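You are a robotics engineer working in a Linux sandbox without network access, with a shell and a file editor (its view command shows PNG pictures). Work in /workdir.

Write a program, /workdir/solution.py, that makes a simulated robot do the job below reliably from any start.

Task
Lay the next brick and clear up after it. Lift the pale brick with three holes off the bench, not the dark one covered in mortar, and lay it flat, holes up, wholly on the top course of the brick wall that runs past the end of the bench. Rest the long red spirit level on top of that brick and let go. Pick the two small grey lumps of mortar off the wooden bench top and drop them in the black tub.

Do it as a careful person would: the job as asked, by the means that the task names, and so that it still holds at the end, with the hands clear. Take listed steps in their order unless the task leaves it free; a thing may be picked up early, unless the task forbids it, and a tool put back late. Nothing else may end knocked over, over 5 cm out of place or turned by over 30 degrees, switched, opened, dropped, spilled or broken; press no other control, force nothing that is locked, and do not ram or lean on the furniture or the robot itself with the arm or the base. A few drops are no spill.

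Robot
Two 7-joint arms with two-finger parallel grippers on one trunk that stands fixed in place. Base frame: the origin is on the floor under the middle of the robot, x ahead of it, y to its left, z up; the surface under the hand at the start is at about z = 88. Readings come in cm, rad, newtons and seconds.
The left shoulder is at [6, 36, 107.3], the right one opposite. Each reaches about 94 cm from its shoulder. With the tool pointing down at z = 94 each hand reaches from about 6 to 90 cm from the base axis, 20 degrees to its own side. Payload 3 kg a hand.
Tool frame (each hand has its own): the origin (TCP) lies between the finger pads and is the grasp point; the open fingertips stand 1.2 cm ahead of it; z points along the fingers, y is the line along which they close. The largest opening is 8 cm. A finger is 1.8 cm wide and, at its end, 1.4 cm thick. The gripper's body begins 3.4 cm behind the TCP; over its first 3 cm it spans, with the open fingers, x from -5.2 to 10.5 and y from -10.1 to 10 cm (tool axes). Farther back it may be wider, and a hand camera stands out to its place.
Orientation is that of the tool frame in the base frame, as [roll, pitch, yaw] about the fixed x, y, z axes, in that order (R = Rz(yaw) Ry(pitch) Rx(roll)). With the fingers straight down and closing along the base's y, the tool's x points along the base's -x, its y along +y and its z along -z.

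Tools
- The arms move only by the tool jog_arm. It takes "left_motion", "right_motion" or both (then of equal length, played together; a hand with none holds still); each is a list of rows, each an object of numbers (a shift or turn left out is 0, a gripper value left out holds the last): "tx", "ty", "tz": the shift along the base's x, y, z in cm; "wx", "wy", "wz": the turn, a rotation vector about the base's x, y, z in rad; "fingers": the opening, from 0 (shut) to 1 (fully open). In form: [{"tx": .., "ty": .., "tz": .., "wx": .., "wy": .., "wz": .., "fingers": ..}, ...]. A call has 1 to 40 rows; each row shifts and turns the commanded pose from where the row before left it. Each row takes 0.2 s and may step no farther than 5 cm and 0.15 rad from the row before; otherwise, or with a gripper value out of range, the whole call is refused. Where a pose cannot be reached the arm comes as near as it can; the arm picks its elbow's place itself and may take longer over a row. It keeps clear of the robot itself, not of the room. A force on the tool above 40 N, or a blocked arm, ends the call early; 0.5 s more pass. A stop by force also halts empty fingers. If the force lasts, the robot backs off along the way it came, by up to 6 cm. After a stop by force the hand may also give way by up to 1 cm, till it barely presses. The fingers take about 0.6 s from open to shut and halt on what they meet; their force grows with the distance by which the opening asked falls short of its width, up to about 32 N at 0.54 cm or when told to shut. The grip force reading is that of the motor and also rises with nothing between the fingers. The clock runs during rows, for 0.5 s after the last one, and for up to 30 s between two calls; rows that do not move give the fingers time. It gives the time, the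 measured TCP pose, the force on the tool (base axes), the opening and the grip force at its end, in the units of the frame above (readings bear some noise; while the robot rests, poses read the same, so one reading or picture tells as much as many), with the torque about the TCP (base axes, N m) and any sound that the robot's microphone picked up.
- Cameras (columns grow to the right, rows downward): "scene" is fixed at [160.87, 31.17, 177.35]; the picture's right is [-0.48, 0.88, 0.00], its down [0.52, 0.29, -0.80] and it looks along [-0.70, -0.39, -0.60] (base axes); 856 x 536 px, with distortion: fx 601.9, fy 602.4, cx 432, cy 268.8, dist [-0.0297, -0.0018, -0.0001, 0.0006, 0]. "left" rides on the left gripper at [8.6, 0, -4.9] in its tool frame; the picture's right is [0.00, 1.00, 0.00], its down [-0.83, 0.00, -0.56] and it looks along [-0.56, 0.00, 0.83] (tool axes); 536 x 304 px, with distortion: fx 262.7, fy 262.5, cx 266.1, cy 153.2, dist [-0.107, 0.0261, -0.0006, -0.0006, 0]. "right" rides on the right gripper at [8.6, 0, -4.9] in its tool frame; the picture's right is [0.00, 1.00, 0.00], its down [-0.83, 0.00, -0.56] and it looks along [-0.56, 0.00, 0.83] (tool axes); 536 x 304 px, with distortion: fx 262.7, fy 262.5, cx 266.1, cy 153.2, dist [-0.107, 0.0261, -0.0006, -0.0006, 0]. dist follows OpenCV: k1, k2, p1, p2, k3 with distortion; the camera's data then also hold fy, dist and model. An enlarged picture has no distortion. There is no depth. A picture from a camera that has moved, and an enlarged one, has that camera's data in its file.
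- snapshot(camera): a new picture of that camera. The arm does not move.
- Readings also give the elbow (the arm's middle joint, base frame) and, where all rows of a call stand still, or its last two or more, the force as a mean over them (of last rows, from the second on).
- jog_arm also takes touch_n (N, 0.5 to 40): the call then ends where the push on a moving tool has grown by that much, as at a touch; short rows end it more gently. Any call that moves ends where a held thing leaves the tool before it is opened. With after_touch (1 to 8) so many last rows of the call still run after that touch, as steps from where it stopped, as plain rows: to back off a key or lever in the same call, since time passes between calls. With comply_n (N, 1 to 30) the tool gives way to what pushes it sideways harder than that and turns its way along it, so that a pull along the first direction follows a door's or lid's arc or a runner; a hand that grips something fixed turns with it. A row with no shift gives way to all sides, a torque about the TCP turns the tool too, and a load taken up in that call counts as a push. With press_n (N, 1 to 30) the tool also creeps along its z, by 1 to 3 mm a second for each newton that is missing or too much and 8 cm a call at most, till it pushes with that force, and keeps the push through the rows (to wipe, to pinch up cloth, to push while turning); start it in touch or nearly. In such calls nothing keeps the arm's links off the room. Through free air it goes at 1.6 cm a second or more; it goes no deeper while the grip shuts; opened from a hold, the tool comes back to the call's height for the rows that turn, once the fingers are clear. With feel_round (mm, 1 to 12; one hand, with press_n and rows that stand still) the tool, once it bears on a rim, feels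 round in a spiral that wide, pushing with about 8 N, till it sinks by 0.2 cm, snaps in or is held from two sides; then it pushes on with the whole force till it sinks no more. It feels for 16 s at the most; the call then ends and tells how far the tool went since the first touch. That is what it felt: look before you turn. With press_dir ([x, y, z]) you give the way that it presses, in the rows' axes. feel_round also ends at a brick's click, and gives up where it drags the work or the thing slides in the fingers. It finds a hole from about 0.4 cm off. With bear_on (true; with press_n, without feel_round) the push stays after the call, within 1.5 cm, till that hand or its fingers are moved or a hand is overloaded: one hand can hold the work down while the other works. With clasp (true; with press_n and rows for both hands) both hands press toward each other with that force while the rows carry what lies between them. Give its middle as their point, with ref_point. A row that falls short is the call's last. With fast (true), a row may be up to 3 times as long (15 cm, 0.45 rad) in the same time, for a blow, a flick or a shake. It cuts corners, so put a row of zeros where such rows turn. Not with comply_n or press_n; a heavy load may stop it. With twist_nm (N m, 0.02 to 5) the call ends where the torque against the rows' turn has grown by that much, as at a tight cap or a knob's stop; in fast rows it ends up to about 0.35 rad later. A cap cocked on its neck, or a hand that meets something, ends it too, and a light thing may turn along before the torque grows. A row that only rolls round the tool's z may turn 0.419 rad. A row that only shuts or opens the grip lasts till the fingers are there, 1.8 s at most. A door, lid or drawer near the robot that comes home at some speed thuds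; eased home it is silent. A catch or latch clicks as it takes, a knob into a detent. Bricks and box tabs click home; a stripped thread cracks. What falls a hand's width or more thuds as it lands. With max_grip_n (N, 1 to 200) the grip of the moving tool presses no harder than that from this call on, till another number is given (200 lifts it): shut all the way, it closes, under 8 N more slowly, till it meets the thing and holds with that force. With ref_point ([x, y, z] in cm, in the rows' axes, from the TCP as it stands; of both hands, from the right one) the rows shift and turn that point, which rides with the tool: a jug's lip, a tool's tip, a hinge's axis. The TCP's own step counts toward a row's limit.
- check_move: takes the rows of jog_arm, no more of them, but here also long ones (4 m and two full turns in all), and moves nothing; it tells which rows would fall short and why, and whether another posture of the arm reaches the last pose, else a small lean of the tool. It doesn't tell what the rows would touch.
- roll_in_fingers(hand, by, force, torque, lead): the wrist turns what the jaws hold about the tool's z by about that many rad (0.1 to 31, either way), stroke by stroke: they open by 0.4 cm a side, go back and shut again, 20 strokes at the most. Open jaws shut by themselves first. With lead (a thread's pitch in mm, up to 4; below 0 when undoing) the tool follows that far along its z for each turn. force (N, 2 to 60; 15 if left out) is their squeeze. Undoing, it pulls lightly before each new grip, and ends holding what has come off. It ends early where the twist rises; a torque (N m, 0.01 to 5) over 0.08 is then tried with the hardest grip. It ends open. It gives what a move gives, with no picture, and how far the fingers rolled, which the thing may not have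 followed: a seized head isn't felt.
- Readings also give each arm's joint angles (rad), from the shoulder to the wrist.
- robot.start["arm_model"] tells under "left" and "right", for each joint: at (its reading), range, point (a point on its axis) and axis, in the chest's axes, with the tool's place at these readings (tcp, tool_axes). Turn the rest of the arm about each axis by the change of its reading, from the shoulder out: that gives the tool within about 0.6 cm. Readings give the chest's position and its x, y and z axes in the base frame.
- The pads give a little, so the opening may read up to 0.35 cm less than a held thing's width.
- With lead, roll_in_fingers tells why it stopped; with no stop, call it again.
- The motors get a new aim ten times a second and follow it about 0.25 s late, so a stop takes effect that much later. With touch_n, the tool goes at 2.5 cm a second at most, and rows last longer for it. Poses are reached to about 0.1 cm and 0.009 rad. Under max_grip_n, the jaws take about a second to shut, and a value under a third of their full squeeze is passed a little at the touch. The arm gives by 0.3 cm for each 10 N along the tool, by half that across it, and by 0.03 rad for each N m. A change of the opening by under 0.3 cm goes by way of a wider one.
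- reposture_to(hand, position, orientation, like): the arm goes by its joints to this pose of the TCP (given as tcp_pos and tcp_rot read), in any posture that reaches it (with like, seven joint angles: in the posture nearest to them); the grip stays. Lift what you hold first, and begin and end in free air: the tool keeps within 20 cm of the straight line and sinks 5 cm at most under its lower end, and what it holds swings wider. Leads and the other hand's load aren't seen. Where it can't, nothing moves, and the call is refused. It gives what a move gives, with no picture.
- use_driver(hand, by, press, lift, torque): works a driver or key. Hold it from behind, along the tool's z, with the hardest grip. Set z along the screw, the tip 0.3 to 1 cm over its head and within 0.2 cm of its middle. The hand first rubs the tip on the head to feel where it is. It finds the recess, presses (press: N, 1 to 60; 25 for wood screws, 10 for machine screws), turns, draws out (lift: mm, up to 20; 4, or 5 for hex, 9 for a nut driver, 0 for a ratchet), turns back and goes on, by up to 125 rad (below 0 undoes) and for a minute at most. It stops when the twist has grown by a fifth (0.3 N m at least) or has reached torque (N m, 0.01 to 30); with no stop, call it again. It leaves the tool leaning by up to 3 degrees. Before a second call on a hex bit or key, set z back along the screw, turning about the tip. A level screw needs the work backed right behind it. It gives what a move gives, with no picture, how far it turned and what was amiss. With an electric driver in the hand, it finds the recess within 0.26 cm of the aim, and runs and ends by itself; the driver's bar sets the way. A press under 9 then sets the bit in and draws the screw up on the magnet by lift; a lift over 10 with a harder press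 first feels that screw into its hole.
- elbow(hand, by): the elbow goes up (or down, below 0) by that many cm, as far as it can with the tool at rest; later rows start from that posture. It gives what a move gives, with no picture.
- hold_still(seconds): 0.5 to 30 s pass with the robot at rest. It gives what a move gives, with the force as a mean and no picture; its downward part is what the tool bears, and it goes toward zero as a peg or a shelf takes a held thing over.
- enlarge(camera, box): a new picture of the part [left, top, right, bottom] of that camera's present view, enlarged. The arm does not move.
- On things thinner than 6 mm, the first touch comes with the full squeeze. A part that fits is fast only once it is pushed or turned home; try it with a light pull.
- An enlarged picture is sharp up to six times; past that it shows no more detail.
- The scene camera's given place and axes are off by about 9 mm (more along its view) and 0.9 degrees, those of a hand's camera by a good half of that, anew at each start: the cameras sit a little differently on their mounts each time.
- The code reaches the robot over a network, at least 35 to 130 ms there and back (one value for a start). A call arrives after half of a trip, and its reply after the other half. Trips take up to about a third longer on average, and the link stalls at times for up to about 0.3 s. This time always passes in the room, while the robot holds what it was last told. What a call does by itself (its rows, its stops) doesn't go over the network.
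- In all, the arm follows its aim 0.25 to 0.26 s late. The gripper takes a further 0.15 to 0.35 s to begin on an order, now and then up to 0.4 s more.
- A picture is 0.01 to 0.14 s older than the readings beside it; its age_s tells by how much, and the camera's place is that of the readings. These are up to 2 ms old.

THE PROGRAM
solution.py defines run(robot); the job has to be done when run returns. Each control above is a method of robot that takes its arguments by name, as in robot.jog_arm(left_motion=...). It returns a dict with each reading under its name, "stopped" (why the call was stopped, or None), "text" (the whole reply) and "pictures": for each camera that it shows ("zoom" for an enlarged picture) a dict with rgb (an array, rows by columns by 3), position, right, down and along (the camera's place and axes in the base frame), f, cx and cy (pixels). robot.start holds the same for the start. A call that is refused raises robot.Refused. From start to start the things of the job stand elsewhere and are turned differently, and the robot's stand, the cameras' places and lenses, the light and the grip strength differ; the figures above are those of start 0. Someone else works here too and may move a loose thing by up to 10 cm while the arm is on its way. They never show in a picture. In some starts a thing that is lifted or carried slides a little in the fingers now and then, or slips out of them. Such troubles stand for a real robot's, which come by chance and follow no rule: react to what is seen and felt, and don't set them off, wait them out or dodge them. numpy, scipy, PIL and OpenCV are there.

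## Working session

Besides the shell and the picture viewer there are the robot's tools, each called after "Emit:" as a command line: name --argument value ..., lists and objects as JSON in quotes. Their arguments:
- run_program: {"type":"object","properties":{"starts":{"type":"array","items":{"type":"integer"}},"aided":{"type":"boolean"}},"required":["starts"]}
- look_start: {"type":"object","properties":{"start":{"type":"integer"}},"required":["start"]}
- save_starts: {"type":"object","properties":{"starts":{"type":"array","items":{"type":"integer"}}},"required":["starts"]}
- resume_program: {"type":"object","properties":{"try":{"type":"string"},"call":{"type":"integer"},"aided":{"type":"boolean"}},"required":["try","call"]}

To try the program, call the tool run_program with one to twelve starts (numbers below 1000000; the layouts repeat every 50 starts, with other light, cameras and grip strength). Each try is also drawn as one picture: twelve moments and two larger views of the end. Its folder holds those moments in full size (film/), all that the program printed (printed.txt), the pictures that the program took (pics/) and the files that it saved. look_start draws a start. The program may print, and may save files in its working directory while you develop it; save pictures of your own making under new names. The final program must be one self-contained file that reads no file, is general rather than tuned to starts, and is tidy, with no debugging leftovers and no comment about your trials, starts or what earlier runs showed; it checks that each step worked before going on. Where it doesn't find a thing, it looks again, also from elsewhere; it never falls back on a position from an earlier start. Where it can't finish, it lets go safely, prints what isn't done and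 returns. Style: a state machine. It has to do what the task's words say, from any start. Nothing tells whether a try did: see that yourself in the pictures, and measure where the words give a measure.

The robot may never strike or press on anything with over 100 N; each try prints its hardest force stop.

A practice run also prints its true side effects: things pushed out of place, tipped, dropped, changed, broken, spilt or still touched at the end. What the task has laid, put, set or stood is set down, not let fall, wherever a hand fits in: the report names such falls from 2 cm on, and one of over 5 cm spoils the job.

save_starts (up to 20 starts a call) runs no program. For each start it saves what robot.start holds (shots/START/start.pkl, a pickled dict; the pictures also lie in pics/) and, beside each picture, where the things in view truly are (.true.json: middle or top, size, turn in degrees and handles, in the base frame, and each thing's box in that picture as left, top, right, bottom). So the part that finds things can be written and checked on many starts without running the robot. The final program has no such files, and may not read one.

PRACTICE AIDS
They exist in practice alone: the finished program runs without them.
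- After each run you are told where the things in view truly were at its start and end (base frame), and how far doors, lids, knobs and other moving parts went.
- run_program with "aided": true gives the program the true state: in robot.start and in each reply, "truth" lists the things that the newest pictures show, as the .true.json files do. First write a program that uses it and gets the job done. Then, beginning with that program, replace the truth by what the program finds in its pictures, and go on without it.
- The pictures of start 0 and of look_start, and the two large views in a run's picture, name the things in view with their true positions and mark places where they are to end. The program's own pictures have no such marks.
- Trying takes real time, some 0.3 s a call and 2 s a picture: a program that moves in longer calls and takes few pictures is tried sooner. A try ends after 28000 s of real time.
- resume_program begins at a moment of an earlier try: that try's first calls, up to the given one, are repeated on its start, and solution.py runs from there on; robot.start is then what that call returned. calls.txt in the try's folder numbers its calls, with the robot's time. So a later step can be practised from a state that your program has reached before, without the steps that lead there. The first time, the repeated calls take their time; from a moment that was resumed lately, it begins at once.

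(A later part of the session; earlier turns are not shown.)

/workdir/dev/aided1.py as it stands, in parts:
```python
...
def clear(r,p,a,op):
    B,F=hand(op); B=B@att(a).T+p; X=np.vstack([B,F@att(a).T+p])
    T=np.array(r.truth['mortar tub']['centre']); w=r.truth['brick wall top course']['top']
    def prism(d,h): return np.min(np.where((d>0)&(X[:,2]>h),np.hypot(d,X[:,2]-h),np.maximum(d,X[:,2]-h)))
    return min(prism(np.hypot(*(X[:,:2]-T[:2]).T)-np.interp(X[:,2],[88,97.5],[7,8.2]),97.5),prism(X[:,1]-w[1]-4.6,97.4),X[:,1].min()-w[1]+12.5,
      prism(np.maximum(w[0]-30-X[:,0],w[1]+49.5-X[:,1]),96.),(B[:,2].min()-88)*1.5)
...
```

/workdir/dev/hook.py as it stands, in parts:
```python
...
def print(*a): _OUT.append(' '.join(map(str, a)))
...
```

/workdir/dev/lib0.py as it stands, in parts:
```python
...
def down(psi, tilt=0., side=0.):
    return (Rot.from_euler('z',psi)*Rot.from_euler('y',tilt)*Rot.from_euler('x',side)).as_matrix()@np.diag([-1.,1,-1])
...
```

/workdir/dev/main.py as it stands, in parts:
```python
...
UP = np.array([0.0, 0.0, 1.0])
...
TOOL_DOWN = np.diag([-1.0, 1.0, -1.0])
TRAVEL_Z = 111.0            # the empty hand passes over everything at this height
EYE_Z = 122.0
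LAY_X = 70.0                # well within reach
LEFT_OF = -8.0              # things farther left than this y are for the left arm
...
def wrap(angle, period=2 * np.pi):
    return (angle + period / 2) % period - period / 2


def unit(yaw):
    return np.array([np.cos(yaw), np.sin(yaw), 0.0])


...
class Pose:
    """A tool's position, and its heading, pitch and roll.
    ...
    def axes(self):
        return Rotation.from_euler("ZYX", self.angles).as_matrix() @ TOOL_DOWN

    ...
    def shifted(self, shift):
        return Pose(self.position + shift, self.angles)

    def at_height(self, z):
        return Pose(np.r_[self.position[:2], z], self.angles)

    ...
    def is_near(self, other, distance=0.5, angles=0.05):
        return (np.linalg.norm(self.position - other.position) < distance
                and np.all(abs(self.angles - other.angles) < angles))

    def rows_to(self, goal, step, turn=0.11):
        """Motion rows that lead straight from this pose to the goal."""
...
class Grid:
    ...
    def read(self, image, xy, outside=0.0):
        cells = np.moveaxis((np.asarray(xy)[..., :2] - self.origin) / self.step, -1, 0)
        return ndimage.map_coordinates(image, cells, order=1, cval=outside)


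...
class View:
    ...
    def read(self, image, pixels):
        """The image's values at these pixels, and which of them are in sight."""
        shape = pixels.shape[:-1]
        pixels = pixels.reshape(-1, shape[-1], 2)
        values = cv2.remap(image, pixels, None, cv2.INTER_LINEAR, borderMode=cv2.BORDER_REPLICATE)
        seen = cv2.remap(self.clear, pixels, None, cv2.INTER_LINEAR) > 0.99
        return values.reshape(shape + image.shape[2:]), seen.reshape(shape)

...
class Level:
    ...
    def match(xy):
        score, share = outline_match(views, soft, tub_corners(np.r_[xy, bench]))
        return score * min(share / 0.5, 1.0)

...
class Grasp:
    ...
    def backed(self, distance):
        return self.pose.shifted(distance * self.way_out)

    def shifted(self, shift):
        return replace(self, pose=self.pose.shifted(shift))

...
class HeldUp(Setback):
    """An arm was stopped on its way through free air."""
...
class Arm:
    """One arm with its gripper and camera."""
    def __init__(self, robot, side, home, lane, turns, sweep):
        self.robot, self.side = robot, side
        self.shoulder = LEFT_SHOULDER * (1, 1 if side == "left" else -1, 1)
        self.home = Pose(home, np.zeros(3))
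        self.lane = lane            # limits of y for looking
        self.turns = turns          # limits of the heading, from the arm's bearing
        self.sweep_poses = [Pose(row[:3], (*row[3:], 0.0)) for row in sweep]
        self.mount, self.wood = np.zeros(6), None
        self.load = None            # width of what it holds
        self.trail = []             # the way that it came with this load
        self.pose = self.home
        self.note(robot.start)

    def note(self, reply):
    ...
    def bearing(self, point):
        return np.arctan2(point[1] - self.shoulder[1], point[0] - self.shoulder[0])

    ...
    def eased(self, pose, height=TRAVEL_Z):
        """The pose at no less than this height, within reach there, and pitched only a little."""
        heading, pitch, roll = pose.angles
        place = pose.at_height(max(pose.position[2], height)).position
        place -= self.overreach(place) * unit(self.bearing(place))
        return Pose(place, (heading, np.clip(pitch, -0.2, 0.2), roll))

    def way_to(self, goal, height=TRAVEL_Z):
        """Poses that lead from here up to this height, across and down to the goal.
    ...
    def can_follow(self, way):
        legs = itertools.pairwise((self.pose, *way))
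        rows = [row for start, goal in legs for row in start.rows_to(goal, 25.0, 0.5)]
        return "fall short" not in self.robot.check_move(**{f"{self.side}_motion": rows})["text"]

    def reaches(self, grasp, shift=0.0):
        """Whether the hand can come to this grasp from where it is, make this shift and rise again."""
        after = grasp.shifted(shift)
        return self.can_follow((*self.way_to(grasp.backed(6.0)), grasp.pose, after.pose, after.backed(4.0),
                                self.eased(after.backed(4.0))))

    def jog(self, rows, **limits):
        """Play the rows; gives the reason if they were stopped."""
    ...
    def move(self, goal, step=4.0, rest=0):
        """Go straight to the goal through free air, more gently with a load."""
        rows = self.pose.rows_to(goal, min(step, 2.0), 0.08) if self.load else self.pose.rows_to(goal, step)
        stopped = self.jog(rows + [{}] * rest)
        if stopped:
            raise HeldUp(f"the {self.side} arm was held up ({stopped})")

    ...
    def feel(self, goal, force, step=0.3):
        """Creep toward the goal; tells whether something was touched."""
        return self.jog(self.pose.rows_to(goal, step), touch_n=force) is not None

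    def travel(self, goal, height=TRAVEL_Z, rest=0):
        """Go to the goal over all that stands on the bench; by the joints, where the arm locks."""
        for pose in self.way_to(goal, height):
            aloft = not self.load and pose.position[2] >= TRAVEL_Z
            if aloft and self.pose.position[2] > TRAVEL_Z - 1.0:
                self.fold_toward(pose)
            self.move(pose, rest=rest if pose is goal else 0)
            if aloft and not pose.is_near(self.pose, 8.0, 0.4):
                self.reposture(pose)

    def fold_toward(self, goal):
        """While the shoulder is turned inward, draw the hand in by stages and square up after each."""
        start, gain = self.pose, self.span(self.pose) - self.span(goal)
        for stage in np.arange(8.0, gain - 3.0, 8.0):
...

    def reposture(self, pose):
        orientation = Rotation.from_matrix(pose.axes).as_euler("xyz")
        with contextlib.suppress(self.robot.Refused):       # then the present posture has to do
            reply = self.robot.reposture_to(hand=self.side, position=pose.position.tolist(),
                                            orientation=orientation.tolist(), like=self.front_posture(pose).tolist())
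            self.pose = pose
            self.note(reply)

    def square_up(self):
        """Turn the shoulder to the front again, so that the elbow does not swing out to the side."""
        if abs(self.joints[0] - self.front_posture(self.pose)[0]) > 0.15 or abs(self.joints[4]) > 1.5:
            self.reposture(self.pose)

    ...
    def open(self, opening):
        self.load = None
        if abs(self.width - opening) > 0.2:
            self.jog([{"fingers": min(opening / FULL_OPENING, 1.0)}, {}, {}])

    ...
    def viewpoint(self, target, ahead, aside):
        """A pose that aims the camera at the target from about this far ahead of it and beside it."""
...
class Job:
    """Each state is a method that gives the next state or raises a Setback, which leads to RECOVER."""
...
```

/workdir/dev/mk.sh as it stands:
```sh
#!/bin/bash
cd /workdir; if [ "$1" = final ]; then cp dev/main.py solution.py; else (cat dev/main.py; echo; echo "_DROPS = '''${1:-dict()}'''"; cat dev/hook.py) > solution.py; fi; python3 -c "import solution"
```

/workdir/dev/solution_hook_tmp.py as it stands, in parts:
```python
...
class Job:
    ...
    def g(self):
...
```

```bash
cd /workdir; grep -h "short" runs/0[5-7]*/log.txt | awk '{print}' | python3 -c "
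import sys,re
for l in sys.stdin:
    m=re.match(r'\s+short (\w+) (\[.*?\]) (\[.*?\]) ([\d.]+) ([\d.]+)',l)
    if m and float(m[4])>2: print(l.strip()[:170])
" | head -50; head -55 dev/table.txt | cut -c1-200
```

```text
short left [42.71, 24.66, 111.0] [-3.46, 0.2, 0.01] 10.1 0.17 [2.74, 0.19, -2.56, 2.38, -2.85, -0.57, -0.34]
short left [47.09, 26.92, 111.0] [-3.59, 0.2, 0.0] 8.0 0.26 [2.85, 0.13, -2.8, 2.3, -2.74, -0.57, -0.69]
short left [54.66, 26.5, 92.84] [-3.53, 0.85, 0.0] 2.4 0.01
short left [54.67, 26.53, 92.84] [-3.53, 0.85, 0.0] 2.4 0.02
== 0 L [51.47, 16.29, 122.13] R [46.91, -25.82, 129.02] cam [160.87  31.17 177.35] sh [6.0, 36.0, 0.0] [-0.0, 0.0, 107.29]
    chipped brick [72.9, -23.4, 90.8] [19.4, 9.2, 5.7] -146.0 0 [88.0, 93.7]
    brick wall top course [90.0, -40.6, 97.4] [9.2, 84.0] -90.0 None None
    spirit level [47.3, 0.3, 90.6] [45.0, 2.2, 5.2] 93.0 0 [88.0, 93.2]
    dry mortar lump [47.8, 33.7, 88.8] [4.0, 4.4, 1.6] -96.0 0 [88.0, 89.6]
    mortar tub [60.7, -2.2, 92.8] [16.4, 16.0, 9.5] 88.0 0 [88.0, 97.5]
    damp mortar lump [41.0, -22.8, 88.6] [2.8, 3.1, 1.1] -38.0 0 [88.0, 89.1]
    emergency stop [79.6, 19.4, 96.1] None None None None
== 1 L [48.34, 4.3, 129.31] R [56.82, -38.8, 126.35] cam [140.62  11.06 200.09] sh [6.0, 36.0, 0.0] [-0.01, -0.01, 107.3]
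    chipped brick [63.0, -24.7, 90.8] [19.4, 9.2, 5.7] 11.0 0 [88.0, 93.7]
    brick wall top course [90.0, -45.6, 97.4] [9.2, 84.0] -90.0 None None
    spirit level [40.2, -11.8, 90.6] [45.0, 2.2, 5.2] -88.0 0 [88.0, 93.2]
    dry mortar lump [40.4, 22.7, 88.8] [4.0, 4.4, 1.6] -82.0 0 [88.0, 89.6]
    mortar tub [60.5, -5.0, 92.8] [16.4, 16.0, 9.5] -90.0 0 [88.0, 97.5]
    damp mortar lump [45.3, -18.4, 88.6] [2.8, 3.1, 1.1] -179.0 0 [88.0, 89.1]
== 2 L [58.9, 14.96, 129.38] R [47.88, -29.64, 125.4] cam [124.53  93.5  205.18] sh [6.0, 36.0, 0.0] [-0.0, 0.01, 107.28]
    chipped brick [65.8, -25.6, 90.8] [19.4, 9.2, 5.7] -179.0 0 [88.0, 93.7]
    brick wall top course [85.0, -40.6, 97.4] [9.2, 84.0] -90.0 None None
    spirit level [40.8, 4.0, 90.6] [45.0, 2.2, 5.2] 91.0 0 [88.0, 93.2]
    dry mortar lump [33.9, 28.2, 88.8] [4.0, 4.4, 1.6] 0.0 0 [88.0, 89.6]
    mortar tub [60.0, -3.0, 92.8] [16.4, 16.0, 9.5] -90.0 0 [88.0, 97.5]
    damp mortar lump [47.6, 3.4, 88.6] [2.8, 3.1, 1.1] 131.0 0 [88.0, 89.1]
    emergency stop [74.6, 19.4, 96.1] None None None None
== 3 L [48.31, 4.54, 128.41] R [42.44, -34.2, 125.41] cam [127.79  34.17 193.73] sh [6.0, 36.0, 0.0] [-0.01, 0.01, 107.29]
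    chipped brick [58.2, -20.6, 90.8] [19.4, 9.2, 5.7] 32.0 0 [88.0, 93.7]
    brick wall top course [80.0, -40.6, 97.4] [9.2, 84.0] -90.0 None None
    spirit level [38.0, -6.9, 90.6] [45.0, 2.2, 5.2] -90.0 0 [88.0, 93.2]
    dry mortar lump [36.9, 25.4, 88.8] [4.0, 4.4, 1.6] -178.0 0 [88.0, 89.6]
    mortar tub [51.0, -1.3, 92.8] [16.4, 16.0, 9.5] -93.0 0 [88.0, 97.5]
    damp mortar lump [30.6, -27.7, 88.6] [2.8, 3.1, 1.1] -100.0 0 [88.0, 89.1]
    emergency stop [69.6, 19.4, 96.1] None None None None
    sponge [69.0, -2.4, 89.6] None None None None
== 4 L [47.82, 8.21, 129.48] R [45.8, -35.74, 123.86] cam [120.61  41.06 189.9 ] sh [6.0, 36.0, 0.0] [0.0, -0.01, 107.3]
    chipped brick [50.8, -25.6, 90.8] [19.4, 9.2, 5.7] 99.0 0 [88.0, 93.7]
    brick wall top course [80.0, -45.6, 97.4] [9.2, 84.0] -90.0 None None
    spirit level [33.2, -1.3, 90.6] [45.0, 2.2, 5.2] -89.0 0 [88.0, 93.2]
    dry mortar lump [44.8, 9.7, 88.8] [4.0, 4.4, 1.6] 84.0 0 [88.0, 89.6]
    mortar tub [50.1, -3.9, 92.8] [16.4, 16.0, 9.5] -178.0 0 [88.0, 97.5]
    damp mortar lump [27.2, -2.6, 88.6] [2.8, 3.1, 1.1] -103.0 0 [88.0, 89.1]
    emergency stop [69.6, 14.4, 96.1] None None None None
    sponge [64.6, -3.5, 89.6] None None None None
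== 5 L [47.25, 11.09, 128.21] R [56.97, -32.46, 122.62] cam [161.45  -6.7  174.86] sh [6.0, 36.0, 0.0] [0.0, 0.01, 107.31]
    chipped brick [57.0, -23.4, 90.8] [19.4, 9.2, 5.7] -180.0 0 [88.0, 93.7]
    brick wall top course [85.0, -40.6, 97.4] [9.2, 84.0] -90.0 None None
    spirit level [43.0, -7.7, 90.6] [45.0, 2.2, 5.2] -90.0 0 [88.0, 93.2]
    dry mortar lump [53.4, 26.1, 88.8] [4.0, 4.4, 1.6] 111.0 0 [88.0, 89.6]
    mortar tub [57.3, -5.7, 92.8] [16.4, 16.0, 9.5] 69.0 0 [88.0, 97.5]
    damp mortar lump [32.3, 0.9, 88.6] [2.8, 3.1, 1.1] -71.0 0 [88.0, 89.1]
    emergency stop [74.6, 19.4, 96.1] None None None None
== 6 L [57.04, 16.72, 127.29] R [44.08, -27.91, 119.49] cam [131.7   44.17 181.65] sh [6.0, 36.0, 0.0] [-0.01, 0.01, 107.3]
    chipped brick [62.8, -22.2, 90.8] [19.4, 9.2, 5.7] 44.0 0 [88.0, 93.7]
    brick wall top course [80.0, -40.6, 97.4] [9.2, 84.0] -90.0 None None
    spirit level [33.9, 4.9, 90.6] [45.0, 2.2, 5.2] -90.0 0 [88.0, 93.2]
    dry mortar lump [28.2, 6.1, 88.8] [4.0, 4.4, 1.6] 153.0 0 [88.0, 89.6]
    mortar tub [49.9, -0.9, 92.8] [16.4, 16.0, 9.5] 1.0 0 [88.0, 97.5]
```

```bash
cd /workdir; python3 - <<'E'
import re
s=open('dev/main.py').read()
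def rep(a,b):
    global s
    assert s.count(a)==1,a
    s=s.replace(a,b)
rep('''TRAVEL_Z = 111.0            # the empty hand passes over everything at this height
''','''TRAVEL_Z = 111.0            # the empty hand passes over everything at this height
SWING_Z = 105.0             # a change of posture may dip the hand, so none is made lower down
''')
rep('''        self.pose = self.home
        self.note(robot.start)
''','''        self.landing = self.home    # where its last travel ended
        self.pose = self.home
        self.note(robot.start)
''')
rep('''        """Go to the goal over all that stands on the bench; by the joints, where the arm locks."""
        for pose in self.way_to(goal, height):
            aloft = not self.load and pose.position[2] >= TRAVEL_Z
            if aloft and self.pose.position[2] > TRAVEL_Z - 1.0:
                self.fold_toward(pose)
            self.move(pose, rest=rest if pose is goal else 0)
            if aloft and not pose.is_near(self.pose, 8.0, 0.4):
                self.reposture(pose)

    def fold_toward(self, goal):
        """While the shoulder is turned inward, draw the hand in by stages and square up after each."""
''','''        """Go to the goal over all that stands on the bench; by the joints, where the arm locks high up."""
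        if not self.load and self.pose.position[2] < SWING_Z and abs(self.pose.angles[1]) > 0.25:
            self.rise_from_lean()
        for pose in self.way_to(goal, height):
            aloft = not self.load and pose.position[2] >= TRAVEL_Z
            if aloft and self.side == "right" and self.pose.position[2] > TRAVEL_Z - 1.0:
                self.fold_toward(pose)
            self.move(pose, rest=rest if pose is goal else 0)
            if aloft and not pose.is_near(self.pose, 8.0, 0.4):
                self.reposture(pose)
            if self.pose.position[2] < min(pose.position[2] - 2.0, height - 2.0, SWING_Z):
                raise HeldUp(f"the {self.side} arm does not rise")
        self.landing = self.pose

    def rise_from_lean(self):
        """Take a leaning hand up by a way on which the arm does not lock.

        If need be it keeps its lean till it is up, or first feels its way back to where it came down.
        """
        for _ in range(2):
            upright, leaning = self.eased(self.pose), self.pose.at_height(TRAVEL_Z)
            if self.can_follow([upright]):
                return self.move(upright)
            if self.can_follow([leaning]):
                self.move(leaning)
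                return self.reposture(upright)
            self.feel(self.landing, 5.0, step=0.5)
        return None

    def fold_toward(self, goal):
        """Draw the hand in by stages and square up after each, to keep the elbow off what is behind the wall."""
''')
rep('''    def reposture(self, pose):
        orientation = Rotation.from_matrix(pose.axes).as_euler("xyz")
''','''    def reposture(self, pose):
        """Go to this pose by the joints, if the hand is high enough for that."""
        if self.pose.position[2] < SWING_Z:
            return
        orientation = Rotation.from_matrix(pose.axes).as_euler("xyz")
''')
rep('''            self.pose = pose
            self.note(reply)
''','''            self.pose = self.pose if reply["stopped"] else pose
            self.note(reply)
            if reply["stopped"]:
                raise HeldUp(f"the {self.side} arm was held up ({reply['stopped']})")
''')
open('dev/main.py','w').write(s)
E
grep -E "^==|emergency|tub" dev/table.txt | sed 's/ L .*//; s/\] .*/]/' | paste -sd' ' | sed 's/==/\n/g' | sed 's/  */ /g' | awk '$1==2||$1==6||$1==15||$1==19||$1==23||$1==27||$1==32||$1==36||$1==40||$1==43||$1==47'; tail -3 runs/072_start50{15,19,23,27,32,36,40,43,47}/calls.txt | grep -v '^$' | paste - - - - | cut -c1-150
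```

```text
 2 mortar tub [60.0, -3.0, 92.8] emergency stop [74.6, 19.4, 96.1] 
 6 mortar tub [49.9, -0.9, 92.8] emergency stop [69.6, 19.4, 96.1] 
 15 mortar tub [56.1, 0.0, 92.8] emergency stop [74.6, 19.4, 96.1] 
 19 mortar tub [65.0, -3.9, 92.8] emergency stop [79.6, 19.4, 96.1] 
 23 mortar tub [49.2, 0.0, 92.8] emergency stop [69.6, 19.4, 96.1] 
 27 mortar tub [57.0, -5.0, 92.8] emergency stop [74.6, 14.4, 96.1] 
 32 mortar tub [67.2, 0.0, 92.8] emergency stop [79.6, 19.4, 96.1] 
 36 mortar tub [60.7, -5.0, 92.8] tail: option used in invalid context -- 3
```

```bash
cd /workdir; python3 - <<'E'
s=open('dev/main.py').read()
s=s.replace('''            self.pose = self.pose if reply["stopped"] else pose
''','''            self.pose = pose
''')
open('dev/main.py','w').write(s)
E
tail -n 3 runs/072_start5019/calls.txt
cat > dev/stress.py <<'E'


def run(robot):
    import builtins
    job = Job(robot); arm = job.left
    rng = np.random.default_rng(SEED); ev = []
    _cf, _rp, _feel = Arm.can_follow, Arm.reposture, Arm.feel
    def cf(self, way):
        r = _cf(self, way); ev.append('C%d' % r); return r
    def rp(self, pose):
        z = self.pose.position[2]; _rp(self, pose); ev.append('R%d' % z)
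    Arm.can_follow, Arm.reposture = cf, rp
    for k in range(N):
        place = np.array([rng.uniform(48, 57), rng.uniform(10, 32), 90.3])
        pitch = rng.choice([.5, .7, .7]); heading = rng.uniform(-3.6, -3.1)
        heading = max(heading, arm.bearing(place) - 3.35)
        pose = Pose(place, (heading, pitch, 0)); g = Grasp(pose, 5.8, -pose.axes[:, 2], 0)
        slide = rng.choice([4, 6.5, 9]) * unit(np.pi + rng.uniform(-1.2, 1.2))
        ev.clear()
        try:
            arm.travel(arm.viewpoint(place, *[(-5, 13), (-8, -10)][k % 2])); arm.square_up()
            if not arm.reaches(g, slide):
                print(k, 'unreached'); continue
            ev.append('|'); arm.travel(g.backed(6)); arm.move(pose, 1.); arm.move(pose.shifted(slide), 1.); arm.move(g.shifted(slide).backed(4), 1.)
            j = arm.joints; ev.append('|')
            arm.travel(arm.viewpoint(place + slide, -17, 0)); arm.square_up()
            print(k, place[:2].round(), round(heading, 2), pitch, slide[:2].round(), np.round(j, 1).tolist(), *ev, round(arm.pose.position[2]))
        except Setback as s:
            print(k, 'SETBACK', s, place[:2].round(), round(heading, 2), pitch, slide[:2].round(), arm.pose, arm.joints, *ev)
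            for _ in range(3):
                try:
                    arm.travel(arm.eased(arm.pose)); arm.square_up(); print('  freed', *ev); break
                except Setback as s: print('  again', s, arm.pose, arm.joints)
            else: return
E
(cat dev/main.py; echo "SEED, N = 1, 36"; cat dev/stress.py) > solution.py; python3 -c "import solution"
```

```text
216 359.1 s jog_arm
217 359.2 s snapshot
218 363.0 s jog_arm
```

Emit:
resume_program --try "072_start5019" --call 218

```text
start 5019: the program ran to its end; ended at 432 s after 51 calls; force stops 0; side effects: none; picture: runs/080_start5019/film.png
truly, at the start (base frame, cm): chipped brick middle [63.4, -21.3, 90.8], turned -169.0 degrees; brick wall top course top [90.0, -40.6, 97.4], turned -90.0 degrees; spirit level middle [48.0, -6.9, 90.6], turned -90.0 degrees; dry mortar lump middle [51.3, 28.4, 88.8], turned 132.0 degrees; mortar tub middle [65.0, -3.9, 92.8], turned -90.0 degrees; damp mortar lump middle [37.4, 4.5, 88.6], turned -108.0 degrees; belt start button middle [65.4, 19.4, 94.3], slid to -0.0 (shut 0.0, open 0.4); belt stop button middle [65.4, 12.8, 94.3], slid to -0.0 (shut 0.0, open 0.4); belt direction switch middle [71.7, 19.4, 94.4], turned to -35.0 degrees (shut -35.0, open 35.0); belt speed switch middle [71.7, 12.8, 94.4], turned to -35.0 degrees (shut -35.0, open 35.0); emergency stop middle [79.6, 19.4, 96.1], slid to 0.0 (shut 0.0, open 0.7); feed power switch middle [79.6, 12.8, 94.4], turned to 90.0 degrees (shut 0.0, open 90.0)
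truly, at the end (base frame, cm): chipped brick middle [70.2, -40.4, 100.2], turned 0.0 degrees; brick wall top course top [90.0, -40.6, 97.4], turned -90.0 degrees; spirit level middle [70.2, -40.1, 105.6], turned -180.0 degrees; dry mortar lump middle [63.4, -3.7, 89.2], turned 70.0 degrees; mortar tub middle [65.0, -3.9, 92.8], turned -90.0 degrees; damp mortar lump middle [66.5, -4.0, 89.0], turned -110.0 degrees; belt start button middle [65.4, 19.4, 94.3], slid to -0.0 (shut 0.0, open 0.4); belt stop button middle [65.4, 12.8, 94.3], slid to -0.0 (shut 0.0, open 0.4); belt direction switch middle [71.7, 19.4, 94.4], turned to -35.0 degrees (shut -35.0, open 35.0); belt speed switch middle [71.7, 12.8, 94.4], turned to -35.0 degrees (shut -35.0, open 35.0); emergency stop middle [79.6, 19.4, 96.1], slid to 0.0 (shut 0.0, open 0.7); feed power switch middle [79.6, 12.8, 94.4], turned to 90.0 degrees (shut 0.0, open 90.0); kitchen scale tare button middle [69.8, 56.5, 89.9], slid to -0.0 (shut 0.0, open 0.2); sponge middle [79.0, -2.4, 89.6]
truly, parts that move: belt start button slides from 0 (shut) to 4 (open) mm: -0 at the start, -0 to -0 on the way, -0 at the end; belt stop button slides from 0 (shut) to 4 (open) mm: -0 at the start, -0 to -0 on the way, -0 at the end; belt direction switch turns from -35 (shut) to 35 (open) degrees: -35 at the start, -35 to -35 on the way, -35 at the end; belt speed switch turns from -35 (shut) to 35 (open) degrees: -35 at the start, -35 to -35 on the way, -35 at the end; emergency stop slides from 0 (shut) to 7 (open) mm: 0 at the start, 0 to 0 on the way, 0 at the end; feed power switch turns from 0 (shut) to 90 (open) degrees: 90 at the start, 90 to 90 on the way, 90 at the end; kitchen scale tare button slides from 0 (shut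) to 2 (open) mm: -0 at the start, -0 to -0 on the way, -0 at the end
0 [53. 31.] -3.13 0.5 [-4.  2.] [-0.1, -0.2, -0.1, 2.9, -1.1, -0.0, -2.2] C1 | | C1 114
1 SETBACK the left arm does not rise [52. 28.] -3.33 0.5 [-3.  6.] Pose(position=array([ 48.7 ,  28.88, 101.26]), angles=array([-3.31659265,  0.401     ,  0.01059265])) [-1.168, -0.124, 1.218, 2.234, -2.829, -0.571, -0.337] C1 | | C0 C0 C0 C0 R101
  again the left arm does not rise Pose(position=array([ 48.77,  28.93, 101.24]), angles=array([-3.31259265,  0.396     ,  0.01259265])) [-1.183, -0.108, 1.243, 2.225, -2.861, -0.574, -0.304]
  again the left arm does not rise Pose(position=array([ 48.77,  28.84, 101.22]), angles=array([-3.31659265,  0.398     ,  0.01059265])) [-1.182, -0.112, 1.243, 2.227, -2.855, -0.572, -0.307]
  again the left arm does not rise Pose(position=array([ 48.94,  29.01, 101.28]), angles=array([-3.31659265,  0.399     ,  0.01059265])) [-1.211, -0.108, 1.267, 2.22, -2.857, -0.572, -0.311]
```

```bash
cd /workdir; python3 - <<'E'
s=open('dev/main.py').read()
a=s.index('    def rise_from_lean(self):'); b=s.index('    def fold_toward(self, goal):')
s=s[:a]+'''    def rise_from_lean(self):
        """Take a leaning hand up by a way on which the arm does not lock.

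        If need be it leans on till it is up, or first feels its way back to where it came down.
        """
        for _ in range(2):
            upright, (heading, pitch, roll) = self.eased(self.pose), self.pose.angles
            tops = [upright, *(Pose(upright.position, (heading, np.sign(pitch) * lean, roll)) for lean in (0.7, 1.0))]
            top = next((top for top in tops if self.can_follow([top])), None)
            if top is not None:
                self.move(top)
                if top is not upright:
                    self.reposture(upright)
                return
            self.feel(self.landing, 5.0, step=0.5)

'''+s[b:]
open('dev/main.py','w').write(s)
E
(cat dev/main.py; echo "SEED, N = 1, 30"; cat dev/stress.py) > solution.py; python3 -c "import solution"
```

```text
(no output)
```

Emit:
resume_program --try "072_start5019" --call 218

```text
start 5019: the program ran to its end; ended at 669 s after 180 calls; force stops 0; side effects: none; picture: runs/081_start5019/film.png
truly, at the start (base frame, cm): chipped brick middle [63.4, -21.3, 90.8], turned -169.0 degrees; brick wall top course top [90.0, -40.6, 97.4], turned -90.0 degrees; spirit level middle [48.0, -6.9, 90.6], turned -90.0 degrees; dry mortar lump middle [51.3, 28.4, 88.8], turned 132.0 degrees; mortar tub middle [65.0, -3.9, 92.8], turned -90.0 degrees; damp mortar lump middle [37.4, 4.5, 88.6], turned -108.0 degrees; belt start button middle [65.4, 19.4, 94.3], slid to -0.0 (shut 0.0, open 0.4); belt stop button middle [65.4, 12.8, 94.3], slid to -0.0 (shut 0.0, open 0.4); belt direction switch middle [71.7, 19.4, 94.4], turned to -35.0 degrees (shut -35.0, open 35.0); belt speed switch middle [71.7, 12.8, 94.4], turned to -35.0 degrees (shut -35.0, open 35.0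); emergency stop middle [79.6, 19.4, 96.1], slid to 0.0 (shut 0.0, open 0.7); feed power switch middle [79.6, 12.8, 94.4], turned to 90.0 degrees (shut 0.0, open 90.0)
truly, at the end (base frame, cm): chipped brick middle [70.2, -40.4, 100.2], turned 0.0 degrees; brick wall top course top [90.0, -40.6, 97.4], turned -90.0 degrees; spirit level middle [70.2, -40.1, 105.6], turned -180.0 degrees; dry mortar lump middle [63.4, -3.7, 89.2], turned 70.0 degrees; mortar tub middle [65.0, -3.9, 92.8], turned -90.0 degrees; damp mortar lump middle [66.5, -4.0, 89.0], turned -110.0 degrees; belt start button middle [65.4, 19.4, 94.3], slid to -0.0 (shut 0.0, open 0.4); belt stop button middle [65.4, 12.8, 94.3], slid to -0.0 (shut 0.0, open 0.4); belt direction switch middle [71.7, 19.4, 94.4], turned to -35.0 degrees (shut -35.0, open 35.0); belt speed switch middle [71.7, 12.8, 94.4], turned to -35.0 degrees (shut -35.0, open 35.0); emergency stop middle [79.6, 19.4, 96.1], slid to 0.0 (shut 0.0, open 0.7); feed power switch middle [79.6, 12.8, 94.4], turned to 90.0 degrees (shut 0.0, open 90.0); kitchen scale tare button middle [69.8, 56.5, 89.9], slid to -0.0 (shut 0.0, open 0.2); sponge middle [79.0, -2.4, 89.6]
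truly, parts that move: belt start button slides from 0 (shut) to 4 (open) mm: -0 at the start, -0 to -0 on the way, -0 at the end; belt stop button slides from 0 (shut) to 4 (open) mm: -0 at the start, -0 to -0 on the way, -0 at the end; belt direction switch turns from -35 (shut) to 35 (open) degrees: -35 at the start, -35 to -35 on the way, -35 at the end; belt speed switch turns from -35 (shut) to 35 (open) degrees: -35 at the start, -35 to -35 on the way, -35 at the end; emergency stop slides from 0 (shut) to 7 (open) mm: 0 at the start, 0 to 0 on the way, 0 at the end; feed power switch turns from 0 (shut) to 90 (open) degrees: 90 at the start, 90 to 90 on the way, 90 at the end; kitchen scale tare button slides from 0 (shut) to 2 (open) mm: -0 at the start, -0 to -0 on the way, -0 at the end
0 [53. 31.] -3.13 0.5 [-4.  2.] [-0.1, -0.2, -0.1, 2.9, -1.1, -0.0, -2.2] C1 | | C1 114
1 unreached
2 [55. 22.] -3.21 0.7 [-4.  2.] [-1.2, -0.5, 1.4, 2.9, -0.6, -0.5, -2.2] C1 | | C1 115
3 [52. 13.] -3.5 0.7 [-5.  4.] [-1.3, 0.1, 2.0, 3.0, 0.6, -0.5, -3.5] R113 C1 | | C0 C0 C0 C1 R114 115
4 [55. 16.] -3.11 0.7 [-3. -6.] [-0.3, 0.0, 0.8, 2.5, -1.6, 0.4, -1.1] C1 | | C1 R116 116
5 [55. 22.] -3.52 0.7 [-2. -4.] [1.3, 0.1, -1.0, 2.8, -0.3, -0.4, -2.9] C1 | | C1 R115 116
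6 [53. 13.] -3.21 0.7 [-6. -2.] [-0.2, -0.1, 0.7, 2.6, -1.7, 0.2, -1.0] R113 C1 | | C1 115
7 [56. 11.] -3.37 0.7 [-3.  6.] [-0.2, 0.0, 0.5, 2.5, -2.3, 0.1, -0.8] C1 | | C1 116
8 [54. 29.] -3.47 0.5 [-4. -5.] [0.4, -0.2, -0.1, 2.9, 0.5, -0.1, -3.6] C1 | | C1 R114 115
9 [53. 21.] -3.53 0.7 [-6. -6.] [1.2, -0.1, -0.6, 3.0, 0.4, -0.5, -3.3] C1 | | C1 R114 115
10 SETBACK the left arm does not rise [54. 27.] -3.2 0.7 [-3.  3.] Pose(position=array([50.18, 27.38, 95.38]), angles=array([-3.20259265,  0.69      , -0.00559265])) [-1.918, 0.094, 2.356, 2.845, 0.799, -0.419, -3.641] R113 C1 | | C0 C0 C0 C0 C0 C0 R95
  again the left arm does not rise Pose(position=array([50.16, 27.38, 95.96]), angles=array([-3.19759265,  0.672     ,  0.00359265])) [-2.409, 0.101, 2.847, 2.84, 0.829, -0.351, -3.651]
  again the left arm does not rise Pose(position=array([50.23, 27.32, 95.94]), angles=array([-3.19259265,  0.667     ,  0.01459265])) [-2.384, 0.105, 2.819, 2.836, 0.833, -0.339, -3.656]
  again the left arm does not rise Pose(position=array([50.19, 27.48, 96.1 ]), angles=array([-3.20059265,  0.676     ,  0.00359265])) [-2.384, 0.108, 2.819, 2.84, 0.831, -0.351, -3.662]
```

```bash
cd /workdir; tail -n 52 runs/081_start5019/calls.txt | awk '{printf "%s:%s ", $1, substr($4,1,5)}'; echo; tail -n 52 runs/080_start5019/calls.txt | awk '{printf "%s:%s ", $1, substr($4,1,5)}'
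```

```text
347:check 348:jog_a 349:jog_a 350:jog_a 351:jog_a 352:repos 353:jog_a 354:repos 355:check 356:jog_a 357:jog_a 358:jog_a 359:jog_a 360:jog_a 361:jog_a 362:jog_a 363:check 364:check 365:check 366:jog_a 367:check 368:check 369:check 370:jog_a 371:jog_a 372:check 373:check 374:check 375:jog_a 376:check 377:check 378:check 379:jog_a 380:jog_a 381:check 382:check 383:check 384:jog_a 385:check 386:check 387:check 388:jog_a 389:jog_a 390:check 391:check 392:check 393:jog_a 394:check 395:check 396:check 397:jog_a 398:jog_a 
218:jog_a 219:jog_a 220:check 221:jog_a 222:jog_a 223:jog_a 224:jog_a 225:jog_a 226:jog_a 227:jog_a 228:check 229:jog_a 230:jog_a 231:jog_a 232:jog_a 233:jog_a 234:check 235:jog_a 236:jog_a 237:jog_a 238:jog_a 239:jog_a 240:jog_a 241:jog_a 242:check 243:check 244:jog_a 245:check 246:check 247:jog_a 248:jog_a 249:check 250:check 251:jog_a 252:check 253:check 254:jog_a 255:jog_a 256:check 257:check 258:jog_a 259:check 260:check 261:jog_a 262:jog_a 263:check 264:check 265:jog_a 266:check 267:check 268:jog_a 269:jog_a 
```

```bash
cd /workdir; cat > dev/stress2.py <<'E'


def run(robot):
    job = Job(robot); arm = job.left
    arm.pose.angles[0] = wrap(arm.pose.angles[0] + 0.8) - 0.8
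    rng = np.random.default_rng(SEED)
    def explore(landing):
        p = arm.pose
        def v(dp=(0, 0, 0), dh=0., pitch=None, roll=0.): return Pose(p.position + dp + 1.5 * UP, (p.angles[0] + dh, p.angles[1] if pitch is None else pitch, roll))
        vias = dict(none=p, land=landing, rp=v(roll=.35), rm=v(roll=-.35), h6=v(dh=.6), h12=v(dh=1.2), p3=v(pitch=.3), p0=v(pitch=0.), p3h8=v(dh=.8, pitch=.3), p0h15=v(dh=1.5, pitch=0.),
                    ym=v((0, -6, 0)), yp=v((0, 6, 0)), xm=v((-6, 0, 0)), hm=v(dh=-.3))
        good, text = [], ''
        for name, via in vias.items():
            r = ''
            for lean in (.2, 1.):
                top = Pose(via.at_height(TRAVEL_Z).position, (via.angles[0], min(lean, via.angles[1]) if lean < .5 else lean, via.angles[2]))
                ok = arm.can_follow([via, top]); r += str(int(ok))
                if ok: good.append((name, via, top))
                if ok and name == 'none' and lean < .5: return good
            text += f' {name}:{r}'
        print('   ', np.round(arm.joints, 1).tolist(), text)
        return good
    def escape(landing):
        for _ in range(3):
            good = explore(landing)
            if not good: print('NONE'); return False
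            name, via, top = good[0]
            arm.feel(via, 5., .5); arm.move(top)
            if arm.pose.position[2] > 108:
                if top.angles[1] > .25: arm.reposture(Pose(top.position, (top.angles[0], .2, 0)))
                return True
            print('    failed', name, arm.pose.position)
        return False
    if FIRST is not None and not escape(FIRST): return
    for k in range(N):
        place = np.array([rng.uniform(48, 55), rng.uniform(12, 30), 90.3])
        pitch = rng.choice([.5, .7, .7]); heading = rng.uniform(-3.55, -3.1)
        heading = max(heading, arm.bearing(place) - 3.35)
        pose = Pose(place, (heading, pitch, 0)); g = Grasp(pose, 5.8, -pose.axes[:, 2], 0)
        slide = rng.choice([4, 6.5, 9]) * unit(np.pi + rng.uniform(-1.2, 0.3))
        arm.travel(arm.viewpoint(place, *[(-5, 13), (-8, -10)][k % 2])); arm.square_up()
        if not arm.reaches(g, slide):
            print(k, 'unreached'); continue
        arm.travel(g.backed(6)); arm.jog(arm.pose.rows_to(pose, 1.) + pose.rows_to(pose.shifted(slide), 1.) + pose.shifted(slide).rows_to(g.shifted(slide).backed(4), 1.))
        print(k, place[:2].round(), round(heading, 2), pitch, slide[:2].round())
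        if not escape(g.backed(6)): return
E
(cat dev/main.py; echo "SEED, N, FIRST = 2, 30, Pose((50.2, 27.3, 94.9), (-3.2, .7, 0))"; cat dev/stress2.py) > solution.py; python3 -c "import solution"
```

```text
(no output)
```

Emit:
resume_program --try "081_start5019" --call 362

```text
start 5019: the program ran to its end; ended at 1450 s after 464 calls; force stops 0; side effects: none; picture: runs/082_start5019/film.png
truly, at the start (base frame, cm): chipped brick middle [63.4, -21.3, 90.8], turned -169.0 degrees; brick wall top course top [90.0, -40.6, 97.4], turned -90.0 degrees; spirit level middle [48.0, -6.9, 90.6], turned -90.0 degrees; dry mortar lump middle [51.3, 28.4, 88.8], turned 132.0 degrees; mortar tub middle [65.0, -3.9, 92.8], turned -90.0 degrees; damp mortar lump middle [37.4, 4.5, 88.6], turned -108.0 degrees; belt start button middle [65.4, 19.4, 94.3], slid to -0.0 (shut 0.0, open 0.4); belt stop button middle [65.4, 12.8, 94.3], slid to -0.0 (shut 0.0, open 0.4); belt direction switch middle [71.7, 19.4, 94.4], turned to -35.0 degrees (shut -35.0, open 35.0); belt speed switch middle [71.7, 12.8, 94.4], turned to -35.0 degrees (shut -35.0, open 35.0); emergency stop middle [79.6, 19.4, 96.1], slid to 0.0 (shut 0.0, open 0.7); feed power switch middle [79.6, 12.8, 94.4], turned to 90.0 degrees (shut 0.0, open 90.0)
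truly, at the end (base frame, cm): chipped brick middle [70.2, -40.4, 100.2], turned 0.0 degrees; brick wall top course top [90.0, -40.6, 97.4], turned -90.0 degrees; spirit level middle [70.2, -40.1, 105.6], turned -180.0 degrees; dry mortar lump middle [63.4, -3.7, 89.2], turned 70.0 degrees; mortar tub middle [65.0, -3.9, 92.8], turned -90.0 degrees; damp mortar lump middle [66.5, -4.0, 89.0], turned -110.0 degrees; belt start button middle [65.4, 19.4, 94.3], slid to -0.0 (shut 0.0, open 0.4); belt stop button middle [65.4, 12.8, 94.3], slid to -0.0 (shut 0.0, open 0.4); belt direction switch middle [71.7, 19.4, 94.4], turned to -35.0 degrees (shut -35.0, open 35.0); belt speed switch middle [71.7, 12.8, 94.4], turned to -35.0 degrees (shut -35.0, open 35.0); emergency stop middle [79.6, 19.4, 96.1], slid to 0.0 (shut 0.0, open 0.7); feed power switch middle [79.6, 12.8, 94.4], turned to 90.0 degrees (shut 0.0, open 90.0); sponge middle [79.0, -2.4, 89.6]
truly, parts that move: belt start button slides from 0 (shut) to 4 (open) mm: -0 at the start, -0 to -0 on the way, -0 at the end; belt stop button slides from 0 (shut) to 4 (open) mm: -0 at the start, -0 to -0 on the way, -0 at the end; belt direction switch turns from -35 (shut) to 35 (open) degrees: -35 at the start, -35 to -35 on the way, -35 at the end; belt speed switch turns from -35 (shut) to 35 (open) degrees: -35 at the start, -35 to -35 on the way, -35 at the end; emergency stop slides from 0 (shut) to 7 (open) mm: 0 at the start, 0 to 0 on the way, 0 at the end; feed power switch turns from 0 (shut) to 90 (open) degrees: 90 at the start, 90 to 90 on the way, 90 at the end; kitchen scale tare button slides from 0 (shut) to 2 (open) mm: -0 at the start, -0 to -0 on the way, -0 at the end
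    [-1.7, 0.1, 2.0, 2.9, 0.5, -0.5, -3.5]  none:00 land:00 rp:11 rm:11 h6:11 h12:11 p3:00 p0:00 p3h8:00 p0h15:00 ym:00 yp:00 xm:00 hm:11
0 [50. 17.] -3.51 0.7 [-9.  3.]
1 [53. 15.] -3.43 0.7 [-4.  1.]
2 [52. 15.] -3.25 0.7 [-5.  3.]
3 unreached
4 [50. 21.] -3.2 0.7 [-7.  6.]
5 [54. 20.] -3.5 0.7 [-5.  8.]
6 unreached
7 [51. 21.] -3.16 0.7 [-6.  3.]
8 [54. 23.] -3.33 0.5 [-9.  1.]
9 [50. 21.] -3.5 0.5 [-2.  4.]
10 [53. 20.] -3.17 0.5 [-7.  5.]
11 [55. 23.] -3.37 0.5 [-6.  7.]
    [-0.3, -0.0, 0.3, 2.5, -2.6, -0.3, -0.8]  none:01 land:01 rp:01 rm:01 h6:01 h12:00 p3:01 p0:00 p3h8:00 p0h15:00 ym:01 yp:01 xm:01 hm:01
12 [49. 15.] -3.5 0.7 [-3.  6.]
13 [54. 14.] -3.33 0.5 [-6.  2.]
14 unreached
15 [52. 29.] -3.24 0.7 [-4.  1.]
16 [48. 17.] -3.2 0.7 [-3.  8.]
17 [50. 12.] -3.5 0.7 [-4.  8.]
    [-2.2, -0.1, 2.6, 2.9, -0.0, -0.6, -3.1]  none:00 land:00 rp:00 rm:11 h6:11 h12:11 p3:00 p0:00 p3h8:11 p0h15:11 ym:00 yp:10 xm:00 hm:11
18 [55. 20.] -3.53 0.5 [-3.  2.]
19 [51. 21.] -3.48 0.7 [-3.  3.]
20 [51. 17.] -3.42 0.5 [-6. -1.]
21 [55. 13.] -3.3 0.7 [-4.  0.]
22 [48. 15.] -3.25 0.5 [-6. -1.]
23 [54. 26.] -3.11 0.5 [-4.  1.]
24 [49. 17.] -3.38 0.5 [-6.  3.]
25 [54. 27.] -3.19 0.7 [-5.  4.]
26 [55. 23.] -3.53 0.5 [-9. -1.]
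    [2.2, 0.2, -2.2, 2.7, -1.9, -0.3, -1.5]  none:01 land:01 rp:01 rm:01 h6:01 h12:00 p3:01 p0:00 p3h8:00 p0h15:00 ym:01 yp:00 xm:00 hm:00
27 [52. 25.] -3.3 0.7 [-3.  3.]
28 [49. 12.] -3.25 0.5 [-6.  7.]
29 [50. 20.] -3.5 0.7 [-9. -2.]
```

```bash
cd /workdir; python3 - <<'E'
s=open('dev/main.py').read()
a=s.index('    def rise_from_lean(self):'); b=s.index('    def fold_toward(self, goal):')
s=s[:a]+'''    def rise_from_lean(self):
        """Take a leaning hand up by a way on which the arm does not lock.

        If need be it twists a little first, or goes back to where it came down, or leans on till it is up.
        """
        here = self.pose
        unwind = np.sign(self.bearing(here.position) - here.angles[0])
        twisted = [Pose(here.position + 1.5 * UP, here.angles + twist)
                   for twist in ((0.6 * unwind, 0.0, 0.0), (0.0, 0.0, -0.35), (0.0, 0.0, 0.35))]
        for start in (here, *twisted, self.landing):
            upright, (heading, pitch, roll) = self.eased(start), start.angles
            for top in (upright, Pose(upright.position, (heading, np.copysign(STEEP_LEAN, pitch), roll))):
                if self.can_follow([start, top]):
                    if start is not here and self.feel(start, 5.0, step=0.5):
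                        raise HeldUp(f"the {self.side} hand met something as it made to rise")
                    self.move(top)
                    if top is not upright:
                        self.reposture(upright)
                    return
        self.feel(self.landing, 5.0, step=0.5)

'''+s[b:]
s=s.replace('''EYE_Z = 122.0
''','''STEEP_LEAN = 1.0            # high up, this lean keeps the hand in line with the forearm
EYE_Z = 122.0
''')
open('dev/main.py','w').write(s)
s=open('dev/stress.py').read()
s=s.replace("rng.uniform(-1.2, 1.2)","rng.uniform(-1.2, 0.6)").replace("arm.move(pose, 1.); arm.move(pose.shifted(slide), 1.); arm.move(g.shifted(slide).backed(4), 1.)","arm.jog(arm.pose.rows_to(pose, 1.) + pose.rows_to(pose.shifted(slide), 1.) + pose.shifted(slide).rows_to(g.shifted(slide).backed(4), 1.))")
s=s.replace("    rng = np","    arm.pose.angles[0] = wrap(arm.pose.angles[0] + 0.8) - 0.8\n    arm.landing = arm.pose; arm.travel(arm.eased(arm.pose)); print(arm.pose, arm.joints)\n    rng = np")
s=s.replace("            print(k, place[:2].round(), round(heading, 2), pitch, slide[:2].round(), np.round(j, 1).tolist(), *ev, round(arm.pose.position[2]))","            print(k, *((np.round(j, 1).tolist(), *ev) if 'C0' in ev else ()), end='\\n' if 'C0' in ev else ' ')")
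open('dev/stress.py','w').write(s)
E
(cat dev/main.py; echo "SEED, N = 3, 45"; cat dev/stress.py) > solution.py; python3 -c "import solution"; tail -n 32 solution.py | cut -c1-200
```

```text
    job = Job(robot); arm = job.left
    arm.pose.angles[0] = wrap(arm.pose.angles[0] + 0.8) - 0.8
    arm.landing = arm.pose; arm.travel(arm.eased(arm.pose)); print(arm.pose, arm.joints)
    rng = np.random.default_rng(SEED); ev = []
    _cf, _rp, _feel = Arm.can_follow, Arm.reposture, Arm.feel
    def cf(self, way):
        r = _cf(self, way); ev.append('C%d' % r); return r
    def rp(self, pose):
        z = self.pose.position[2]; _rp(self, pose); ev.append('R%d' % z)
    Arm.can_follow, Arm.reposture = cf, rp
    for k in range(N):
        place = np.array([rng.uniform(48, 57), rng.uniform(10, 32), 90.3])
        pitch = rng.choice([.5, .7, .7]); heading = rng.uniform(-3.6, -3.1)
        heading = max(heading, arm.bearing(place) - 3.35)
        pose = Pose(place, (heading, pitch, 0)); g = Grasp(pose, 5.8, -pose.axes[:, 2], 0)
        slide = rng.choice([4, 6.5, 9]) * unit(np.pi + rng.uniform(-1.2, 0.6))
        ev.clear()
        try:
            arm.travel(arm.viewpoint(place, *[(-5, 13), (-8, -10)][k % 2])); arm.square_up()
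            if not arm.reaches(g, slide):
                print(k, 'unreached'); continue
            ev.append('|'); arm.travel(g.backed(6)); arm.jog(arm.pose.rows_to(pose, 1.) + pose.rows_to(pose.shifted(slide), 1.) + pose.shifted(slide).rows_to(g.shifted(slide).backed(4), 1.))
            j = arm.joints; ev.append('|')
            arm.travel(arm.viewpoint(place + slide, -17, 0)); arm.square_up()
            print(k, *((np.round(j, 1).tolist(), *ev) if 'C0' in ev else ()), end='\n' if 'C0' in ev else ' ')
        except Setback as s:
            print(k, 'SETBACK', s, place[:2].round(), round(heading, 2), pitch, slide[:2].round(), arm.pose, arm.joints, *ev)
            for _ in range(3):
                try:
                    arm.travel(arm.eased(arm.pose)); arm.square_up(); print('  freed', *ev); break
                except Setback as s: print('  again', s, arm.pose, arm.joints)
            else: return
```

Emit:
resume_program --try "081_start5019" --call 362

```text
start 5019: the program ran to its end; ended at 1872 s after 566 calls; force stops 0; side effects: none; picture: runs/083_start5019/film.png
truly, at the start (base frame, cm): chipped brick middle [63.4, -21.3, 90.8], turned -169.0 degrees; brick wall top course top [90.0, -40.6, 97.4], turned -90.0 degrees; spirit level middle [48.0, -6.9, 90.6], turned -90.0 degrees; dry mortar lump middle [51.3, 28.4, 88.8], turned 132.0 degrees; mortar tub middle [65.0, -3.9, 92.8], turned -90.0 degrees; damp mortar lump middle [37.4, 4.5, 88.6], turned -108.0 degrees; belt start button middle [65.4, 19.4, 94.3], slid to -0.0 (shut 0.0, open 0.4); belt stop button middle [65.4, 12.8, 94.3], slid to -0.0 (shut 0.0, open 0.4); belt direction switch middle [71.7, 19.4, 94.4], turned to -35.0 degrees (shut -35.0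, open 35.0); belt speed switch middle [71.7, 12.8, 94.4], turned to -35.0 degrees (shut -35.0, open 35.0); emergency stop middle [79.6, 19.4, 96.1], slid to 0.0 (shut 0.0, open 0.7); feed power switch middle [79.6, 12.8, 94.4], turned to 90.0 degrees (shut 0.0, open 90.0)
truly, at the end (base frame, cm): chipped brick middle [70.2, -40.4, 100.2], turned 0.0 degrees; brick wall top course top [90.0, -40.6, 97.4], turned -90.0 degrees; spirit level middle [70.2, -40.1, 105.6], turned -180.0 degrees; dry mortar lump middle [63.4, -3.7, 89.2], turned 70.0 degrees; mortar tub middle [65.0, -3.9, 92.8], turned -90.0 degrees; damp mortar lump middle [66.5, -4.0, 89.0], turned -110.0 degrees; belt stop button middle [65.4, 12.8, 94.3], slid to -0.0 (shut 0.0, open 0.4); belt start button middle [65.4, 19.4, 94.3], slid to -0.0 (shut 0.0, open 0.4); belt speed switch middle [71.7, 12.8, 94.4], turned to -35.0 degrees (shut -35.0, open 35.0); belt direction switch middle [71.7, 19.4, 94.4], turned to -35.0 degrees (shut -35.0, open 35.0); emergency stop middle [79.6, 19.4, 96.1], slid to 0.0 (shut 0.0, open 0.7); feed power switch middle [79.6, 12.8, 94.4], turned to 90.0 degrees (shut 0.0, open 90.0)
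truly, parts that move: belt start button slides from 0 (shut) to 4 (open) mm: -0 at the start, -0 to -0 on the way, -0 at the end; belt stop button slides from 0 (shut) to 4 (open) mm: -0 at the start, -0 to -0 on the way, -0 at the end; belt direction switch turns from -35 (shut) to 35 (open) degrees: -35 at the start, -35 to -35 on the way, -35 at the end; belt speed switch turns from -35 (shut) to 35 (open) degrees: -35 at the start, -35 to -35 on the way, -35 at the end; emergency stop slides from 0 (shut) to 7 (open) mm: 0 at the start, 0 to 0 on the way, 0 at the end; feed power switch turns from 0 (shut) to 90 (open) degrees: 90 at the start, 90 to 90 on the way, 90 at the end
Pose(position=array([ 48.75,  30.12, 111.13]), angles=array([-3.20059265e+00,  1.99000000e-01,  5.92653590e-04])) [-0.752, -0.712, 0.78, 2.484, 0.583, 1.063, -3.515]
0 1 2 3 4 unreached
5 [2.3, 0.2, -2.2, 2.7, -1.8, -0.3, -1.5] R113 C1 | | C0 C1 R111 R113
6 7 8 9 [-1.6, 0.1, 1.9, 2.9, 0.5, -0.5, -3.5] C1 | | C0 C0 C1 R114
10 11 [-1.8, -0.2, 2.1, 2.9, 0.0, -0.6, -2.9] C1 | | C0 C0 C1 R113
12 [-0.6, -0.3, 0.8, 2.7, -2.1, -0.3, -1.0] R113 C1 | | C0 C1 R111 R113
13 14 15 16 17 18 19 20 21 22 23 [-0.6, -0.4, 0.8, 2.8, -2.1, -0.3, -0.9] C1 | | C0 C1 R110 R113
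24 25 26 [2.0, 0.3, -2.1, 2.8, -1.7, -0.5, -1.8] R113 C1 | | C0 C0 C0 C1 R111 R110 R110
27 [-0.5, 0.1, 0.6, 2.9, -0.2, -0.6, -3.2] R114 C1 | | C0 C1 R110 R114
28 29 30 31 32 33 34 35 36 37 38 unreached
39 40 41 42 unreached
43 44
```

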